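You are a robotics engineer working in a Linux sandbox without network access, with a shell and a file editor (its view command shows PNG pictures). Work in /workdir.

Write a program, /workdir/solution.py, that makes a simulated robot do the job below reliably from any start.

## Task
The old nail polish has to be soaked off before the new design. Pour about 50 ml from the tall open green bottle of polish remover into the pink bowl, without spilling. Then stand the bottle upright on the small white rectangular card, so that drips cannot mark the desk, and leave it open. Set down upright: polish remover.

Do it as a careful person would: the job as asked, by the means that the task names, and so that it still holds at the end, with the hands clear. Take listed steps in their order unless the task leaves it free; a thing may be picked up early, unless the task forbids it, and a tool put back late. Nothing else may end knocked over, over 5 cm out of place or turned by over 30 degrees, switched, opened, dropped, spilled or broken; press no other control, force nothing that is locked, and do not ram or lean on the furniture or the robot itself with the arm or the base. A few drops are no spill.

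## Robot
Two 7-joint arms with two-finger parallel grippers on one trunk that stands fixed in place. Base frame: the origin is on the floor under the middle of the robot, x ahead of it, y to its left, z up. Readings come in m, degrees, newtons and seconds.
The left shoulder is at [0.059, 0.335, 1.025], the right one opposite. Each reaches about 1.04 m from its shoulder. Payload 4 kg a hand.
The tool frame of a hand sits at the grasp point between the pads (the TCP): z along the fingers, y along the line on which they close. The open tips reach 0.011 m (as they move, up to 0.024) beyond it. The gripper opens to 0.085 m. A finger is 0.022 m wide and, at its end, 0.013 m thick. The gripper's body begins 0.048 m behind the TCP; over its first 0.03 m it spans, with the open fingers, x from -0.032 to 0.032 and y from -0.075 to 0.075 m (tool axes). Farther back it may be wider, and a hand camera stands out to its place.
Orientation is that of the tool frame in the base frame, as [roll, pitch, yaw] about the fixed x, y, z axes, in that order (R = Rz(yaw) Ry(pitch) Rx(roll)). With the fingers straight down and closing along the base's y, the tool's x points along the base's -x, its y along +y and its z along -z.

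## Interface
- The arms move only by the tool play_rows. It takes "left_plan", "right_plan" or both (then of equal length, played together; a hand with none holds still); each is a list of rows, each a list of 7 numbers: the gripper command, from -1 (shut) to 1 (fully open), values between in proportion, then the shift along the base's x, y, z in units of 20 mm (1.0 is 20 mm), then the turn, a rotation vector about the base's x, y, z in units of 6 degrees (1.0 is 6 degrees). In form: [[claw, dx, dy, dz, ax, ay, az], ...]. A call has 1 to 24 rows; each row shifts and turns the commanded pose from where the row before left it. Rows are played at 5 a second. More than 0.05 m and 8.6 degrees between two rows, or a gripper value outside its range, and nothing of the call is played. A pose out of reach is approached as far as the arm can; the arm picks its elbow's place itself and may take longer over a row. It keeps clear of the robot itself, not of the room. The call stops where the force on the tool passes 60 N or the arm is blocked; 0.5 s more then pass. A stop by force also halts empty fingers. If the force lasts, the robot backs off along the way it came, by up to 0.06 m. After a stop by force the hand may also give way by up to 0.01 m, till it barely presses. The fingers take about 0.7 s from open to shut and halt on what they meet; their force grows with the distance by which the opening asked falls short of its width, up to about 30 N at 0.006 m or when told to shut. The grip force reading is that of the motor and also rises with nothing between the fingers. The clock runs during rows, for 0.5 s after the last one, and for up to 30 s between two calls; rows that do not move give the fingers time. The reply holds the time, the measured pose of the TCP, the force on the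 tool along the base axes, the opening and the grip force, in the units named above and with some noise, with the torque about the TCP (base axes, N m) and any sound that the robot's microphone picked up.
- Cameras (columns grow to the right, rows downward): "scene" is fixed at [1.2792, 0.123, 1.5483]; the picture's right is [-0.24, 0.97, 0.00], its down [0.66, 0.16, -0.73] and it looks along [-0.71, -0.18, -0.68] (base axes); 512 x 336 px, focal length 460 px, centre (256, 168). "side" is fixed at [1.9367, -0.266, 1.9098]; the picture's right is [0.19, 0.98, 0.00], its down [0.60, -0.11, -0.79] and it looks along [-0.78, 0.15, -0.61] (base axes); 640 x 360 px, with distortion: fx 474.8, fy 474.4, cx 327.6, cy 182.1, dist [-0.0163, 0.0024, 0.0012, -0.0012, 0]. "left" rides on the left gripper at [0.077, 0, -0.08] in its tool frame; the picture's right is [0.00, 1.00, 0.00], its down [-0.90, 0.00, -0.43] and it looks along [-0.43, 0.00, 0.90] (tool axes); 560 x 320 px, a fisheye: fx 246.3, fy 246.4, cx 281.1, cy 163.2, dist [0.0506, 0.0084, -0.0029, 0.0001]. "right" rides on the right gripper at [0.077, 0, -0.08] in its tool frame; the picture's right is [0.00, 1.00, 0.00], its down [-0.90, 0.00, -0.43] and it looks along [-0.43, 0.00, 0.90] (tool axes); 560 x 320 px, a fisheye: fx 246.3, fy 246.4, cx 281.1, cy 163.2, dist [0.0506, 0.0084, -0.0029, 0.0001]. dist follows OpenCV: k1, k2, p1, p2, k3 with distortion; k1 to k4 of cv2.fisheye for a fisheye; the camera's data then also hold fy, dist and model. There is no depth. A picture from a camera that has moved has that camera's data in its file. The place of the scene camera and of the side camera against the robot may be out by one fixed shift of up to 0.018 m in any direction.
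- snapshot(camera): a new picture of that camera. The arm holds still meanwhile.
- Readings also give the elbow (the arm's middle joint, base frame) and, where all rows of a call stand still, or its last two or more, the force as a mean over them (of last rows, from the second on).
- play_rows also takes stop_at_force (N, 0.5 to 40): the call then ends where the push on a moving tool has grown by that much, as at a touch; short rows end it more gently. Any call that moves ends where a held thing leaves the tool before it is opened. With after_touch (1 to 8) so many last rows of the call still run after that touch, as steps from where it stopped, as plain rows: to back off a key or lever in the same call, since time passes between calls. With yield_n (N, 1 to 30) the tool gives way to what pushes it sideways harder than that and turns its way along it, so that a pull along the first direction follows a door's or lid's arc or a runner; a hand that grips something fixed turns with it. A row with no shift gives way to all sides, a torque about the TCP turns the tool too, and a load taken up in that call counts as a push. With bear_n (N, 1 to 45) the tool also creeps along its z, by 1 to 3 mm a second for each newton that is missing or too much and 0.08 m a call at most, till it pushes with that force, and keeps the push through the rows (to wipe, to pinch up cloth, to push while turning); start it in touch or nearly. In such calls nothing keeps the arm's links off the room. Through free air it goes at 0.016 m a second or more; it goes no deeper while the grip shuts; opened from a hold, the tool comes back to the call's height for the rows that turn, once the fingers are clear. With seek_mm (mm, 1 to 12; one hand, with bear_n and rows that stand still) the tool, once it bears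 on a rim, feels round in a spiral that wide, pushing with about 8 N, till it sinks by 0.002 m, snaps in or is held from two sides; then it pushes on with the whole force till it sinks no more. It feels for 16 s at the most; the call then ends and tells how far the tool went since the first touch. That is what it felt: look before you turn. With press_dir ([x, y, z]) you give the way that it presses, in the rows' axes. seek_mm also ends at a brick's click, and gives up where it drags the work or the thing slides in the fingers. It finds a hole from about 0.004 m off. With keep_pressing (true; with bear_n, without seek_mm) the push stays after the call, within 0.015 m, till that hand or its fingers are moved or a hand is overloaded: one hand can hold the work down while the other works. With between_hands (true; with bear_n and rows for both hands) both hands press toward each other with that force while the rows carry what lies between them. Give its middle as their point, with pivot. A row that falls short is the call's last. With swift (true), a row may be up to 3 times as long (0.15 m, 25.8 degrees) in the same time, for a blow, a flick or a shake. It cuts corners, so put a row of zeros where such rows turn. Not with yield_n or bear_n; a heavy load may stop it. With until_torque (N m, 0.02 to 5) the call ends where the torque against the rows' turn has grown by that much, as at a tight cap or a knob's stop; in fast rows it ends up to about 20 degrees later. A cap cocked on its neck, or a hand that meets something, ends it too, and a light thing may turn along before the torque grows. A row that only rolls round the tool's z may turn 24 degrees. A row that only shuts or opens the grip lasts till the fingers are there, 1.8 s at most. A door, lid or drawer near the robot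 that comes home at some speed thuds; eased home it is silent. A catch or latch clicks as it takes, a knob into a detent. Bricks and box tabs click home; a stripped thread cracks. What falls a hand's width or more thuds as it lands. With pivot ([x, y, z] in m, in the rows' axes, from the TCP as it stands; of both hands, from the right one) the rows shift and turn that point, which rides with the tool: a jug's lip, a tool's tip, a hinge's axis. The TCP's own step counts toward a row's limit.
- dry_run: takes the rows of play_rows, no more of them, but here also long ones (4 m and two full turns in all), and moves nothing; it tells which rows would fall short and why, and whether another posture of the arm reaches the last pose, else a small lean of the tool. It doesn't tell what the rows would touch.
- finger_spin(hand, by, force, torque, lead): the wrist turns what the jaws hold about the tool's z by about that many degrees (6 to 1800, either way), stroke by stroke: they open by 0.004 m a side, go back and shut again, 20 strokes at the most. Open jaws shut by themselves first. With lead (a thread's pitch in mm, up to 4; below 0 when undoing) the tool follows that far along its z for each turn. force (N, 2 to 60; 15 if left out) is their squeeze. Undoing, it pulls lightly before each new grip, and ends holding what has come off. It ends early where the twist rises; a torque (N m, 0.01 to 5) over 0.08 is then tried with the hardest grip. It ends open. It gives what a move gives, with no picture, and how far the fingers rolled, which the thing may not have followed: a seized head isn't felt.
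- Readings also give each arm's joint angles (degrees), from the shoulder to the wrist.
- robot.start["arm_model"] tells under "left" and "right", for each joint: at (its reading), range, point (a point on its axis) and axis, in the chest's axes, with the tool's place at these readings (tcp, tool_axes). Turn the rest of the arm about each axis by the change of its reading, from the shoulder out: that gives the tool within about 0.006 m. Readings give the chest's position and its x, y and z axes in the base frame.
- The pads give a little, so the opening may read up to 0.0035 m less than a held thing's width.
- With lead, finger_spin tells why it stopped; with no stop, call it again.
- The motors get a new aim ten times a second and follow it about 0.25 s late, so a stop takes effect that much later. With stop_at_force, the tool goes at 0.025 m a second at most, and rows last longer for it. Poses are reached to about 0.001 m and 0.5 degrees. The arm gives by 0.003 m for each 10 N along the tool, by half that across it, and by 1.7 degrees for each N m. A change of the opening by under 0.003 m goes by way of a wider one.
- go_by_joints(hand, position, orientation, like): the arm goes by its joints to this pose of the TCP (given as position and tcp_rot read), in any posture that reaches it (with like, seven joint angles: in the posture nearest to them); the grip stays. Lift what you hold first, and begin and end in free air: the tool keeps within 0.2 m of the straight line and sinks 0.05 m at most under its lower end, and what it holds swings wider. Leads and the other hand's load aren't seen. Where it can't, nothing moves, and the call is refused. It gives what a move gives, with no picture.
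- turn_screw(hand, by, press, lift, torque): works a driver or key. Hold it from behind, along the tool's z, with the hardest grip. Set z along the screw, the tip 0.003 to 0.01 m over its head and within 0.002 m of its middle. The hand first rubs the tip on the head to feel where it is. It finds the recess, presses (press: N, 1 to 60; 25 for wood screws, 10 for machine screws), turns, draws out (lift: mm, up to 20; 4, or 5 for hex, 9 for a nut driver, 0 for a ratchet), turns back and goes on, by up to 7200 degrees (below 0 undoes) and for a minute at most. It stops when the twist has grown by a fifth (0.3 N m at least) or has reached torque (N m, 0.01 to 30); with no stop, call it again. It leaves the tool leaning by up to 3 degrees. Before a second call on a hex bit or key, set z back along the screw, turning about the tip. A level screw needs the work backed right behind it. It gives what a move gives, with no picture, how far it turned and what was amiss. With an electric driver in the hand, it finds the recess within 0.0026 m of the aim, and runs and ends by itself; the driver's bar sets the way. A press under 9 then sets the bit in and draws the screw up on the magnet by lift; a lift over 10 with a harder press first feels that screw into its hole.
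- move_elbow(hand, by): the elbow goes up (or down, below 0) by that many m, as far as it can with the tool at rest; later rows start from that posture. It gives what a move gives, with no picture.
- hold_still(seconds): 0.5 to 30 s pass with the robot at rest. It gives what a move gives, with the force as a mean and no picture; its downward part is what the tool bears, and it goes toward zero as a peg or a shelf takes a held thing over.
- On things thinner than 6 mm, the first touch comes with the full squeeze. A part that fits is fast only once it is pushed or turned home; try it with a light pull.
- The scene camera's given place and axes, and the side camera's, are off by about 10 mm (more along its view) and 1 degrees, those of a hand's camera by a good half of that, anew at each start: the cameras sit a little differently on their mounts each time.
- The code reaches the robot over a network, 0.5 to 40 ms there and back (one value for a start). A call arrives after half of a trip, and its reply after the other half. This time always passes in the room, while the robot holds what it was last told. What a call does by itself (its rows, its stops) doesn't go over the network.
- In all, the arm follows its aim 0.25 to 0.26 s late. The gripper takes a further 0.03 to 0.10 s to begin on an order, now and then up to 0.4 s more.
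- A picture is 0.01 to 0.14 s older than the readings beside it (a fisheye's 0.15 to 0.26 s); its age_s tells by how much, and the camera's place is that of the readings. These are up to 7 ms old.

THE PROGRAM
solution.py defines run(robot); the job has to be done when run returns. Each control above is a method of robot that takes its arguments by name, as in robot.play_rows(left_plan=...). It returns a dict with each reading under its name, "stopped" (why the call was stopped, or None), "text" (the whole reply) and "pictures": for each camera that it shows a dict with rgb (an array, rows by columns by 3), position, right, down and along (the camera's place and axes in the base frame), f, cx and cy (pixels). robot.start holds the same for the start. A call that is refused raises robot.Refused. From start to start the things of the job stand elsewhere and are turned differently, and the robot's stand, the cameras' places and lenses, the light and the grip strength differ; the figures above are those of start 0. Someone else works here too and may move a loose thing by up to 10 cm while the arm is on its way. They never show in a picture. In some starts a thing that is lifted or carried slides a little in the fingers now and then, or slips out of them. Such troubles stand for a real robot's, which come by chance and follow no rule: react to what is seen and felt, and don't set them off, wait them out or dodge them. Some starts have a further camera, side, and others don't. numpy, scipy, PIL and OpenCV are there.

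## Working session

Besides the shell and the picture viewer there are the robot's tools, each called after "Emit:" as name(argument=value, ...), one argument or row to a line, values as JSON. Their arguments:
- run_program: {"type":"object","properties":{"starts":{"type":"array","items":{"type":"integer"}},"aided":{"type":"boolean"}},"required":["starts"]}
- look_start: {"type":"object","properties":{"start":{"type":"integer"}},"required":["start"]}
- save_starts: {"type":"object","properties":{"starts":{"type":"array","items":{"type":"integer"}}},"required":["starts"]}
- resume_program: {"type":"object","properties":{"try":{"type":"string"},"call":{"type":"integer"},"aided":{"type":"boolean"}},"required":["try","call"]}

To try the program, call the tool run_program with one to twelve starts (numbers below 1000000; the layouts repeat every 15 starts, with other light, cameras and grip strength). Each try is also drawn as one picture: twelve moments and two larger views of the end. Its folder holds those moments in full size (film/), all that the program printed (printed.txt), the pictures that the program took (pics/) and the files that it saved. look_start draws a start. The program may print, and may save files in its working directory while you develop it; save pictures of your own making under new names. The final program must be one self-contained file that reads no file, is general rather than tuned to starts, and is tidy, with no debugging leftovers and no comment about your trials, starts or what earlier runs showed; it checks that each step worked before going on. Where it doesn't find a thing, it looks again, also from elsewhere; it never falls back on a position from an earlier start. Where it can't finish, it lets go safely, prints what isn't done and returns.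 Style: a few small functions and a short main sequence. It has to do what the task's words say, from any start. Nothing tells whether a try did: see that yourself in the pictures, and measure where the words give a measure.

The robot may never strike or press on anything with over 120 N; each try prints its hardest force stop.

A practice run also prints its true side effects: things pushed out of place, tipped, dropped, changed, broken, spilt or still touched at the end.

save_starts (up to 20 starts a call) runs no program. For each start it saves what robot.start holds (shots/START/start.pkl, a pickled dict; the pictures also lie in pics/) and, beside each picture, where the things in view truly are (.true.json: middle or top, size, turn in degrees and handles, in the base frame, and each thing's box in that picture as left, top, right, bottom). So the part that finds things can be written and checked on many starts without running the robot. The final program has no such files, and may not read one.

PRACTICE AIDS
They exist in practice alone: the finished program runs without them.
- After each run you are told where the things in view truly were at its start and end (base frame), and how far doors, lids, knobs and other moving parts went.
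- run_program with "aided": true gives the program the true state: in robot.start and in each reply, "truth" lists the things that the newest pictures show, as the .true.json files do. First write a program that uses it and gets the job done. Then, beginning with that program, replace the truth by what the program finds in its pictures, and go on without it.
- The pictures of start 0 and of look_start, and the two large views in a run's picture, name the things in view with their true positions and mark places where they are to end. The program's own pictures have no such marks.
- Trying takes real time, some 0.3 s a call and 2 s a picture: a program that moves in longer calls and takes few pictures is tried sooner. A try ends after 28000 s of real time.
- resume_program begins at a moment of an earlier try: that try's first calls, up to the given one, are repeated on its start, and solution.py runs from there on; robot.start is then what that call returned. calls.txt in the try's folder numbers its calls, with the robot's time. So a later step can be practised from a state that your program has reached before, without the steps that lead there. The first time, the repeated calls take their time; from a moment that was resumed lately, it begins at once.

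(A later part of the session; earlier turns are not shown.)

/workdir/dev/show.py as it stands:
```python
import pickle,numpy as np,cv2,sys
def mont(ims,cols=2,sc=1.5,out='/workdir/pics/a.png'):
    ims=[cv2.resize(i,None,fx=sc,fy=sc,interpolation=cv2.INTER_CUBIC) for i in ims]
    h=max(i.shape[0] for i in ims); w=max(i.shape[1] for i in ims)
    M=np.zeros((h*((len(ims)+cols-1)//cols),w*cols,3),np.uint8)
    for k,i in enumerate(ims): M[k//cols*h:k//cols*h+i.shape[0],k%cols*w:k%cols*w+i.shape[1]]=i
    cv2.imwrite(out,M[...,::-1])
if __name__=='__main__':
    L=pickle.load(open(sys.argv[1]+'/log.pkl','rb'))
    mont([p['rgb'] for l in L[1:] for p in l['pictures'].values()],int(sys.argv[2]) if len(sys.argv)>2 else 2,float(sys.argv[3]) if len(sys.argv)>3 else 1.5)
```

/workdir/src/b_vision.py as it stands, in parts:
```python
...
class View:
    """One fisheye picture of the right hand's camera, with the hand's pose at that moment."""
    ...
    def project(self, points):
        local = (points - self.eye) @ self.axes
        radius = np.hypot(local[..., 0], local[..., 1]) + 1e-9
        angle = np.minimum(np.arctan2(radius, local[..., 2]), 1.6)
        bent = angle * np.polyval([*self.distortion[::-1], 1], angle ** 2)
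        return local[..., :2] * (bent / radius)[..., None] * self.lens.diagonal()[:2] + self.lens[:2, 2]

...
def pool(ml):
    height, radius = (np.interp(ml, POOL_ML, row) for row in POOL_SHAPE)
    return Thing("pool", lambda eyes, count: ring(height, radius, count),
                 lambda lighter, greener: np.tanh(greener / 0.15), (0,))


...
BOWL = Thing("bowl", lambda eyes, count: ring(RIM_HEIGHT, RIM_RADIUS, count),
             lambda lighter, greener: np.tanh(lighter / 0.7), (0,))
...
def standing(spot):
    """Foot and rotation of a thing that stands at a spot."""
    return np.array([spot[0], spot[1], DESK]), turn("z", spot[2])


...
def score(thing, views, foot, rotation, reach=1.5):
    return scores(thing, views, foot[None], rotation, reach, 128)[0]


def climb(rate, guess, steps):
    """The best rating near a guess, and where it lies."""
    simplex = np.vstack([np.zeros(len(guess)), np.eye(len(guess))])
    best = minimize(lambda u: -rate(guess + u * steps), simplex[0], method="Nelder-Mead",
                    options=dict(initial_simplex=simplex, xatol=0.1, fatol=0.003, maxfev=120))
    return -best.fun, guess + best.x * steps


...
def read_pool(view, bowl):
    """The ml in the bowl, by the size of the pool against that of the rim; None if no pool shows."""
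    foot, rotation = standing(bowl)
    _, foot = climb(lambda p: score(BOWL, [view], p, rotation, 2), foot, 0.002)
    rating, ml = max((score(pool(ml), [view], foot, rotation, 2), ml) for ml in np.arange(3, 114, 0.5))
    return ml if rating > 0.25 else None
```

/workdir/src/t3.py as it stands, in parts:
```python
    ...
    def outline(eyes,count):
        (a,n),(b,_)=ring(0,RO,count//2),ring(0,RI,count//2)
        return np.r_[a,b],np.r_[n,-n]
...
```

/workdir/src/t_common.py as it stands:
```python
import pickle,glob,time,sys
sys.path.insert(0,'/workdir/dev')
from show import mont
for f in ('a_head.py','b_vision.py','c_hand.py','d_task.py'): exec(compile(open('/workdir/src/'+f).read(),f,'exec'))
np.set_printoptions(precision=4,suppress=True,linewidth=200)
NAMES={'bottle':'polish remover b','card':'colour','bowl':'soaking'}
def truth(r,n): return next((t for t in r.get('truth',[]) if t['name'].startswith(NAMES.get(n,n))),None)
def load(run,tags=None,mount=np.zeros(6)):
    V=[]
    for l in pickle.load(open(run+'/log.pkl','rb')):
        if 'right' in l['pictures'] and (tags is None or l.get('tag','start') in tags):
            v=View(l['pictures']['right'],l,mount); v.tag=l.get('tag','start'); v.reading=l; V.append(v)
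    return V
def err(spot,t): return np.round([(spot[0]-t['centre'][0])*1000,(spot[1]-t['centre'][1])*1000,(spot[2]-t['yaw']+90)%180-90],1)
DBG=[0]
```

Emit:
run_program(
  starts=[15,17],
  aided=true,
)

```text
start 15: the program ran to its end; ended at 860 s after 309 calls; force stops 0; side effects: none; picture: runs/012_start15/film.png
truly, at the start (base frame, m): polish remover bottle middle [0.714, -0.136, 0.832], turned -94.0 degrees; soaking bowl middle [0.64, 0.3, 0.773], turned -90.0 degrees; colour test card middle [0.832, -0.325, 0.75], turned -83.0 degrees; cotton wad middle [0.618, 0.0, 0.757]; base coat brush cap middle [0.745, 0.133, 0.794], turned -174.0 degrees; red polish brush cap middle [0.737, 0.057, 0.796], turned -165.0 degrees; remover cap middle [0.61, -0.06, 0.759], turned -90.0 degrees; top coat brush cap middle [0.678, -0.207, 0.79], turned 170.0 degrees; clear palette dish middle [0.682, 0.089, 0.756], turned 161.0 degrees; coral polish brush cap middle [0.735, -0.002, 0.791], turned 180.0 degrees; mobile phone middle [0.645, -0.225, 0.756], turned -172.0 degrees; top coat bottle middle [0.678, -0.207, 0.78], turned 170.0 degrees
truly, at the end (base frame, m): polish remover bottle middle [0.832, -0.319, 0.833], turned 121.0 degrees; soaking bowl middle [0.64, 0.3, 0.773], turned -90.0 degrees; colour test card middle [0.832, -0.325, 0.75], turned -83.0 degrees; cotton ball bag middle [0.86, -0.223, 0.778]; top coat brush cap middle [0.678, -0.207, 0.79], turned 170.0 degrees; top coat bottle middle [0.678, -0.207, 0.78], turned 170.0 degrees; red glitter pot lid middle [0.729, -0.188, 0.763], turned -90.0 degrees; cotton ball middle [0.754, -0.18, 0.764]; mobile phone middle [0.645, -0.225, 0.756], turned -172.0 degrees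; red rhinestone lid middle [0.971, -0.263, 0.765], turned to -0.0 degrees (shut 0.0, open 110.0); silver rhinestone lid middle [1.005, -0.263, 0.765], turned to -0.0 degrees (shut 0.0, open 110.0); rhinestone case middle [1.005, -0.26, 0.757], turned -90.0 degrees; electric nail file middle [0.605, 0.471, 0.76], turned -90.0 degrees; blue rhinestone lid middle [1.039, -0.263, 0.765], turned to -0.0 degrees (shut 0.0, open 110.0); computer mouse middle [0.848, -0.082, 0.8], turned -106.0 degrees; sanding bit middle [0.605, 0.394, 0.76], turned to 0.0 degrees (shut 0.0, open 360.0)
truly, parts that move: sanding bit turns from 0 (shut) to 360 (open) degrees: 0 at the start, 0 to 0 on the way, 0 at the end; fan rotor turns from 0 (shut) to 360 (open) degrees: -0 at the start, -0 to -0 on the way, -0 at the end; fan switch slides from 0 (shut) to 14 (open) mm: 0 at the start, 0 to 0 on the way, 0 at the end; mouse wheel turns from 0 (shut) to 360 (open) degrees: 0 at the start, 0 to 0 on the way, 0 at the end; red rhinestone lid turns from 0 (shut) to 110 (open) degrees: -0 at the start, -0 to -0 on the way, -0 at the end; silver rhinestone lid turns from 0 (shut) to 110 (open) degrees: -0 at the start, -0 to -0 on the way, -0 at the end; blue rhinestone lid turns from 0 (shut) to 110 (open) degrees: -0 at the start, -0 to -0 on the way, -0 at the end
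Poured 52 ml; the open bottle stands on the card.

start 17: the program ran to its end; ended at 423 s after 136 calls; force stops 0; side effects: none; picture: runs/012_start17/film.png
truly, at the start (base frame, m): polish remover bottle middle [0.681, -0.326, 0.832], turned 102.0 degrees; soaking bowl middle [0.68, 0.28, 0.773], turned 163.0 degrees; colour test card middle [0.929, -0.301, 0.75], turned -91.0 degrees; cotton wad middle [0.668, 0.0, 0.757]; remover cap middle [0.66, -0.06, 0.759], turned -90.0 degrees; clear palette dish middle [0.732, 0.089, 0.756], turned 161.0 degrees; red polish brush cap middle [0.787, 0.057, 0.796], turned -165.0 degrees; base coat brush cap middle [0.795, 0.133, 0.794], turned -174.0 degrees; coral polish brush cap middle [0.785, -0.002, 0.791], turned 180.0 degrees; dotting tool middle [0.702, -0.092, 0.753], turned 65.0 degrees
truly, at the end (base frame, m): polish remover bottle middle [0.93, -0.302, 0.833], turned 46.0 degrees; soaking bowl middle [0.68, 0.28, 0.773], turned 163.0 degrees; colour test card middle [0.929, -0.301, 0.75], turned -91.0 degrees; cotton ball bag middle [0.91, -0.223, 0.778]; top coat brush cap middle [0.728, -0.206, 0.79], turned 170.0 degrees; red rhinestone lid middle [1.021, -0.263, 0.765], turned to -0.0 degrees (shut 0.0, open 110.0); top coat bottle middle [0.728, -0.206, 0.78], turned 170.0 degrees; red glitter pot lid middle [0.779, -0.188, 0.763], turned -90.0 degrees; cotton ball middle [0.804, -0.18, 0.764]; silver rhinestone lid middle [1.055, -0.263, 0.765], turned to -0.0 degrees (shut 0.0, open 110.0); mobile phone middle [0.695, -0.225, 0.756], turned -172.0 degrees; rhinestone case middle [1.055, -0.26, 0.757], turned -90.0 degrees; blue rhinestone lid middle [1.089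, -0.263, 0.765], turned to -0.0 degrees (shut 0.0, open 110.0); computer mouse middle [0.899, -0.082, 0.8], turned -106.0 degrees; white polish brush cap middle [0.789, -0.06, 0.792], turned 180.0 degrees; used cotton swab middle [0.724, -0.103, 0.753], turned 75.0 degrees
truly, parts that move: dial turns from 0 (shut) to 355 (open) degrees: 0 at the start, 0 to 0 on the way, 0 at the end; electric file switch slides from 0 (shut) to 9 (open) mm: 0 at the start, 0 to 0 on the way, 0 at the end; sanding bit turns from 0 (shut) to 360 (open) degrees: 0 at the start, 0 to 0 on the way, 0 at the end; laptop latch slides from 0 (shut) to 6 (open) mm: 0 at the start, 0 to 0 on the way, 0 at the end; laptop lid turns from 0 (shut) to 125 (open) degrees: -0 at the start, -0 to -0 on the way, -0 at the end; red rhinestone lid turns from 0 (shut) to 110 (open) degrees: -0 at the start, -0 to -0 on the way, -0 at the end; silver rhinestone lid turns from 0 (shut) to 110 (open) degrees: -0 at the start, -0 to -0 on the way, -0 at the end; blue rhinestone lid turns from 0 (shut) to 110 (open) degrees: -0 at the start, -0 to -0 on the way, -0 at the end
Poured 44 ml; the open bottle stands on the card.
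```

```bash
cd /workdir/runs; cat > ../src/brief.py <<'E'
import sys,re
for d in sys.argv[1:]:
    print('==',d); out=[]; pools=[]
    for l in open(d+'/trace.txt'):
        l=l.rstrip()
        if l.startswith('look'):
            w=l.split(); tag=w[2]
            if tag!='trickle' and pools: out.append('   POOLS '+' '.join(pools)); pools=[]
            if tag!='trickle': out.append(re.sub(r'\s+',' ',l)[5:])
        elif l.startswith('   pool') and tag=='trickle': w=l.split(); pools.append(f'{w[1]}@{w[3]}')
        elif l.startswith('   refine') or l.startswith('   lip'):
            if tag!='trickle': out[-1]+=' |'+re.sub(r'\s+',' ',l)
        else: out.append(l)
    print('\n'.join(out))
E
python ../src/brief.py 012_start15 | cut -c1-260 | head -120
```

```text
== 012_start15
1 survey 13.7 [ 0.6 -0.281 1.06 ] [ 21 8 12 128 -24 -17 17] elbow 1.44 gap 0.0852
2 survey 18.3 [ 0.66 -0.499 1.038] [-43 36 -9 80 129 -62 -80] elbow 1.37 gap 0.0852
3 survey 24.8 [ 6.600e-01 -1.000e-03 1.041e+00] [ 72 51 49 65 19 57 -81] elbow 1.29 gap 0.0852
4 survey 28.4 [0.55 0.1 1.02] [ 93 41 66 117 27 -27 -90] elbow 1.34 gap 0.0852
   mount [  1.5   2.8 -11.6] [-0.29  0.14 -0.2 ]
   search bottle 0.68 [ 0.715 -0.135 86.408] err [0.8, 0.7, 0.4]
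   search card 0.76 [ 0.834 -0.323 97.66 ] err [1.8, 1.6, 0.7]
   search bowl 0.71 [0.643 0.303 7.495] err [2.9, 3.1, -82.5]
5 close_on_bottle 48.2 [ 0.709 -0.204 0.97 ] [-23 63 -20 57 128 -80 -65] elbow 1.22 gap 0.0852 | refine bottle 0.67 shift 2.6 err [1.8, 3.1, 12.6]
6 close_on_bottle 51.1 [ 0.709 -0.206 0.846] [-22 74 -19 56 128 -77 -55] elbow 1.14 gap 0.0852 | refine bottle 0.6 shift 6.8 err [1.4, 7.5, -2.8]
7 lift 56.5 [ 0.714 -0.136 0.846] [-18 74 -21 59 126 -69 -55] elbow 1.15 gap 0.0376 | lip 0.7 [ 4.7 -2. 67.7] true centre [ -0.6 0.5 -12.9] 0
8 check_hold 60.6 [ 0.714 -0.135 0.876] [-17 70 -21 60 125 -70 -57] elbow 1.16 gap 0.0376 | lip 0.68 [ 5.4 -2. 67.3] true centre [ -0.8 -0.6 -12.9] 0
9 check_hold 65.2 [ 0.715 -0.135 0.971] [-18 62 -21 60 125 -73 -65] elbow 1.22 gap 0.0376 | lip 0.63 [ 6.1 -1.6 66.6] true centre [ 0. 0.4 -13.1] 0
10 aim_at_bowl 77.8 [0.618 0.335 0.942] [ 48 56 -9 76 -26 -25 -22] elbow 1.26 gap 0.0376 | lip 0.82 [ 5.3 -0.3 67.2] true centre [ 0. 0.1 -13.3] 47 | refine bowl 0.74 shift 2.6 err [2.0, 0.6, -66.4]
11 aim_at_bowl 82.7 [0.616 0.35 0.903] [ 43 63 -21 73 -28 -31 -38] elbow 1.22 gap 0.0376 | lip 0.64 [ 6.7 0.4 65.9] true centre [ -0.2 -0.4 -13.4] 73 | refine bowl 0.78 shift 2.7 err [1.5, 0.9, -61.6]
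   weight 1.355
   weight 1.06
   POOLS None@78 None@79 None@80 None@80 None@82 None@82 None@83 None@84 None@85 None@86 None@87 22.0@87 36.5@87 37.0@87 46.5@88
27 measure 296.0 [0.617 0.348 0.905] [ 43 63 -21 74 -28 -31 -38] elbow 1.22 gap 0.0376
   pool 41.5 tilt 72
28 aim_at_bowl 308.3 [0.619 0.336 0.941] [ 48 57 -9 76 -24 -26 -23] elbow 1.26 gap 0.0373 | lip 0.86 [ 1.4 0.9 64.5] true centre [ -1. 0.2 -16.5] 46 | refine bowl 0.73 shift 2.4 err [2.1, 0.8, -59.8]
29 aim_at_bowl 313.4 [0.621 0.348 0.905] [ 42 63 -21 73 -28 -31 -38] elbow 1.22 gap 0.0373 | lip 0.67 [ 2.6 1.1 63.2] true centre [ -1.9 0.2 -15.9] 72 | refine bowl 0.77 shift 2.8 err [1.4, 0.7, -59.8]
   weight 1.02
   POOLS 42.0@77 42.0@77 42.0@77 42.0@78 42.0@79 42.0@79 42.5@79 42.0@80 42.0@80 42.0@80 42.0@80 42.0@81 42.0@82 41.5@82 42.0@83 41.5@82 41.5@83 41.5@84 41.5@84 42.0@84 41.5@85 41.5@85 41.5@86 41.5@86 41.5@87 41.5@87 41.5@87 41.5@88 51.0@88
59 measure 545.9 [0.627 0.348 0.906] [ 42 63 -21 72 -28 -29 -38] elbow 1.22 gap 0.0366
   pool 46.0 tilt 71
60 aim_at_bowl 558.2 [0.629 0.337 0.945] [ 48 57 -9 74 -25 -24 -23] elbow 1.25 gap 0.036 | lip 0.87 [-3.4 1. 57.4] true centre [ -2.6 -0.4 -24.2] 45 | refine bowl 0.72 shift 2.5 err [1.9, 0.7, -64.2]
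61 aim_at_bowl 562.9 [0.628 0.344 0.907] [ 42 63 -20 73 -25 -30 -41] elbow 1.22 gap 0.036 | lip 0.74 [-3.2 1. 56.5] true centre [ -2.6 -0.7 -23.9] 71 | refine bowl 0.78 shift 2.5 err [1.5, 1.0, -59.7]
   weight 0.925
   POOLS 46.5@76 46.5@76 46.5@77 47.0@77 46.5@78 47.0@78 46.5@78 46.5@79 46.5@79 46.5@80 47.0@80 46.5@81 46.5@81 46.5@81 46.5@82 46.5@82 46.0@83 46.5@83 46.5@84 46.5@84 46.5@85 46.5@85 46.5@86 46.5@86 46.5@86 46.0@87 46.0@87 46.0@88 46.5@88 47.0@88 48.0@89 57.
94 measure 804.5 [0.629 0.345 0.908] [ 43 63 -20 73 -26 -29 -41] elbow 1.22 gap 0.036
   pool 53.5 tilt 71
95 check_hold 811.2 [0.648 0.31 0.982] [ 53 52 8 76 -5 -18 -3] elbow 1.28 gap 0.0357 | lip 0.8 [-5.9 -0.1 50.9] true centre [ -3.1 0.2 -30.9] 4
96 stand_on_card 819.5 [ 0.767 -0.146 0.987] [ 69 88 102 77 -52 41 -41] elbow 1.03 gap 0.0338 | lip 0.63 [-9.4 0.7 38.6] true centre [ -4.7 -0.3 -43.2] 4 | refine card 0.6 shift 2.9 err [3.2, -0.9, -0.9]
97 check_hold 825.1 [ 0.838 -0.332 0.999] [ 34 83 106 29 -42 79 -68] elbow 1.07 gap 0.0338 | lip 0.78 [-9.8 0.7 37.9] true centre [ -5.2 -0.1 -43.1] 2
98 check_hold 832.9 [ 0.838 -0.332 0.894] [ 36 92 106 34 -46 74 -73] elbow 1.0 gap 0.0338 | lip 0.77 [-9.7 0.3 37.8] true centre [ -5.1 -0.3 -43.3] 2
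   STOP stopped in row 11 (right hand): the force on the tool changed by as much as was asked; the [0.838, -0.3316, 0.8767] 0.0338
99 check_hold 838.6 [ 0.838 -0.332 0.877] [ 36 94 106 34 -45 73 -74] elbow 0.99 gap 0.0338 | lip 0.78 [-9.8 0.7 37.9] true centre [ -4.4 -0. -43.5] 2
100 find_again 849.0 [ 0.773 -0.221 1. ] [ 53 89 111 49 -40 74 -66] elbow 1.02 gap 0.0853
101 find_again 854.0 [ 0.713 -0.324 1. ] [ 13 32 17 122 8 -44 -13] elbow 1.38 gap 0.0853
102 find_again 858.4 [ 0.776 -0.429 1. ] [-29 64 8 45 104 -89 -70] elbow 1.21 gap 0.0853
   search bottle 0.7 [  0.834  -0.318 122.97 ] err [1.7, 0.6, 2.0]
103 stand_on_card 858.4 [ 0.776 -0.429 1. ] [-29 64 8 45 104 -89 -70] elbow 1.21 gap 0.0853 | refine card 0.59 shift 1.0 err [0.8, 1.3, 2.1]
```

```bash
cd /workdir/runs; python ../src/brief.py 012_start17 | cut -c1-260 | head -120
```

```text
== 012_start17
1 survey 13.2 [ 0.6 -0.28 1.06] [ 25 8 17 129 -22 -17 15] elbow 1.44 gap 0.0852
2 survey 17.9 [ 0.66 -0.5 1.041] [-42 36 -8 79 130 -63 -80] elbow 1.37 gap 0.0852
3 survey 23.6 [ 0.66 -0. 1.038] [ 35 49 -33 64 80 85 -107] elbow 1.3 gap 0.0852
4 survey 27.3 [0.55 0.101 1.021] [ 18 35 -45 115 132 48 -160] elbow 1.37 gap 0.0852
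   mount [  4.5  -0.7 -16.5] [-0.65  0.27 -0.58]
   search bottle 0.74 [  0.683  -0.327 101.984] err [2.0, -0.9, -0.0]
   search card 0.63 [ 0.931 -0.303 88.507] err [1.8, -1.8, -0.5]
   search bowl 0.7 [ 0.684  0.28  37.139] err [4.1, 0.3, 54.1]
5 close_on_bottle 46.9 [ 0.613 -0.341 0.969] [-19 32 -5 138 27 -59 -2] elbow 1.39 gap 0.0852 | refine bottle 0.71 shift 1.1 err [2.6, 0.1, 0.1]
6 close_on_bottle 49.8 [ 0.616 -0.342 0.856] [-18 54 -4 137 26 -78 8] elbow 1.27 gap 0.0852 | refine bottle 0.72 shift 1.2 err [1.3, 0.1, 1.3]
7 find_again 71.0 [ 0.622 -0.224 1. ] [ 31 48 -17 83 -103 -93 46] elbow 1.31 gap 0.085
8 find_again 76.5 [ 0.57 -0.369 1.001] [-68 36 -51 135 44 -37 7] elbow 1.37 gap 0.085
9 find_again 80.7 [ 0.624 -0.431 0.999] [-63 56 -43 82 140 -64 -64] elbow 1.26 gap 0.085
   search bottle 0.73 [ 0.682 -0.325 59.199] err [0.8, -0.4, 2.2]
10 close_on_bottle 84.0 [ 0.646 -0.386 0.971] [-59 58 -45 86 138 -54 -61] elbow 1.25 gap 0.085 | refine bottle 0.74 shift 1.7 err [1.8, 1.0, -4.9]
11 close_on_bottle 87.0 [ 0.646 -0.385 0.845] [-58 72 -42 86 138 -48 -50] elbow 1.16 gap 0.085 | refine bottle 0.72 shift 1.0 err [1.7, -0.0, -4.8]
12 lift 92.2 [ 0.682 -0.327 0.847] [-52 73 -45 86 136 -42 -50] elbow 1.15 gap 0.0373 | lip 0.72 [ 5.8 -1.9 66.1] true centre [ 0.4 0.5 -13.7] 1
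13 check_hold 96.4 [ 0.681 -0.327 0.876] [-52 69 -45 87 136 -43 -53] elbow 1.18 gap 0.0373 | lip 0.72 [ 5.7 -2.1 66.5] true centre [ 0.5 0.5 -13.6] 1
14 check_hold 101.2 [ 0.682 -0.327 0.973] [-52 58 -46 86 135 -48 -62] elbow 1.25 gap 0.0373 | lip 0.5 [ 5.6 -2.1 66.9] true centre [ -0.1 -0.1 -13.9] 1
15 aim_at_bowl 115.0 [0.662 0.316 0.94 ] [ 23 99 -108 71 161 59 -109] elbow 0.97 gap 0.0373 | lip 0.84 [ 6.6 -0.6 66.1] true centre [ 0.7 -0.2 -13.9] 47 | refine bowl 0.73 shift 2.1 err [2.0, 0.3, 69.8]
16 aim_at_bowl 120.0 [0.66 0.328 0.904] [ 24 102 -106 69 164 57 -140] elbow 0.95 gap 0.0373 | lip 0.6 [ 7.7 0.3 64.7] true centre [ -0.1 0.2 -13.8] 73 | refine bowl 0.76 shift 3.2 err [1.1, 1.6, 67.2]
   weight 1.375
   weight 0.995
   POOLS None@78 None@79 None@80 None@81 None@82 None@83 None@83 None@85 None@85 4.0@86 9.5@86 25.0@86 25.0@86 16.0@87 22.5@87 27.0@88 28.5@88 40.5@88 40.5@88 50.5@88
37 measure 360.1 [0.661 0.328 0.905] [ 24 101 -105 69 164 57 -141] elbow 0.95 gap 0.0373
   pool 44.5 tilt 73
38 check_hold 366.7 [0.684 0.28 0.972] [ 16 79 -79 74 146 47 -82] elbow 1.11 gap 0.0373 | lip 0.76 [ 5.1 -1.4 65.8] true centre [ 0.4 0.3 -14. ] 1
39 stand_on_card 374.8 [ 0.86 -0.127 0.972] [ 13 80 -73 50 140 91 -97] elbow 1.11 gap 0.0373 | lip 0.81 [ 4.4 0.3 66.8] true centre [ 0.5 -0.1 -13.8] 0 | refine card 0.76 shift 1.5 err [1.7, -3.3, -1.0]
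40 check_hold 382.4 [ 0.932 -0.302 0.971] [-21 74 -23 30 130 -56 -89] elbow 1.14 gap 0.0373 | lip 0.87 [ 4.8 -1.5 66.5] true centre [ 0.3 -0.1 -13.8] 0
41 check_hold 390.4 [ 0.931 -0.302 0.868] [-21 83 -25 30 128 -54 -80] elbow 1.08 gap 0.0373 | lip 0.81 [ 5.2 -1.2 65.9] true centre [ 0.3 0.6 -14.6] 0
   STOP stopped in row 13 (right hand): the force on the tool changed by as much as was asked; the [0.9302, -0.3022, 0.8473] 0.0373
42 check_hold 397.0 [ 0.93 -0.302 0.847] [-21 84 -25 31 126 -52 -78] elbow 1.07 gap 0.0373 | lip 0.79 [ 5.1 -1.5 66.1] true centre [ 0.1 0.3 -14.3] 0
43 find_again 413.5 [ 0.85 -0.214 1.001] [ 12 81 -80 42 146 100 -94] elbow 1.1 gap 0.0854
44 find_again 417.3 [ 0.811 -0.307 1. ] [-38 74 -84 101 147 58 -87] elbow 1.14 gap 0.0854
45 find_again 421.6 [ 0.856 -0.397 0.999] [-35 69 -33 40 138 -63 -85] elbow 1.18 gap 0.0854
   search bottle 0.7 [ 0.932 -0.302 44.229] err [2.5, -0.4, -1.8]
46 stand_on_card 421.6 [ 0.856 -0.397 0.999] [-35 69 -33 40 138 -63 -85] elbow 1.18 gap 0.0854 | refine card 0.61 shift 1.4 err [1.1, -0.5, 0.3]
```

```bash
cd /workdir/src; cat >> t_common.py <<'E'
def logviews(run):
    L=pickle.load(open(run+'/log.pkl','rb')); m=L[-1]['mount']; V=[]
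    for l in L:
        v=View(l['pictures']['right'],l,m); v.tag=l.get('tag','start'); v.reading=l; V.append(v)
    return V
def draw(v,P,crop=(0,0),sc=2,im=None):
    if im is None: im=cv2.resize(v.rgb[crop[1]:,crop[0]:],None,fx=sc,fy=sc,interpolation=cv2.INTER_CUBIC)
    P=P[np.isfinite(P[:,0])]
    for p in (v.project(P)-crop)*sc+(sc-1)/2: cv2.circle(im,tuple(p.round().astype(int)),1,(255,0,0),-1)
    return im
E
python - <<'E'
from t_common import *
ims=[]
for run,ids,bowl in (('../runs/012_start17',(26,27,28,29,30,31,32,33,34,35,36,37),(.682,.28,0)),('../runs/012_start15',(22,23,24,25,26,27,57,58),(.642,.301,0))):
    V=logviews(run)
    for i in ids:
        v=V[i]; ml=read_pool(v,bowl); foot,rot=standing(bowl); _,foot=climb(lambda p: score(BOWL,[v],p,rot,2),foot,.002)
        im=draw(v,pool(ml or 0).outline(0,40)[0]+foot,(330,0),1.5)[:400].copy(); cv2.putText(im,f'{i} {ml} {score(pool(ml or 0),[v],foot,rot,2):.2f}',(5,390),0,.7,(255,255,0),2); ims.append(im)
mont(ims,5,1)
E
```

```text
(no output)
```

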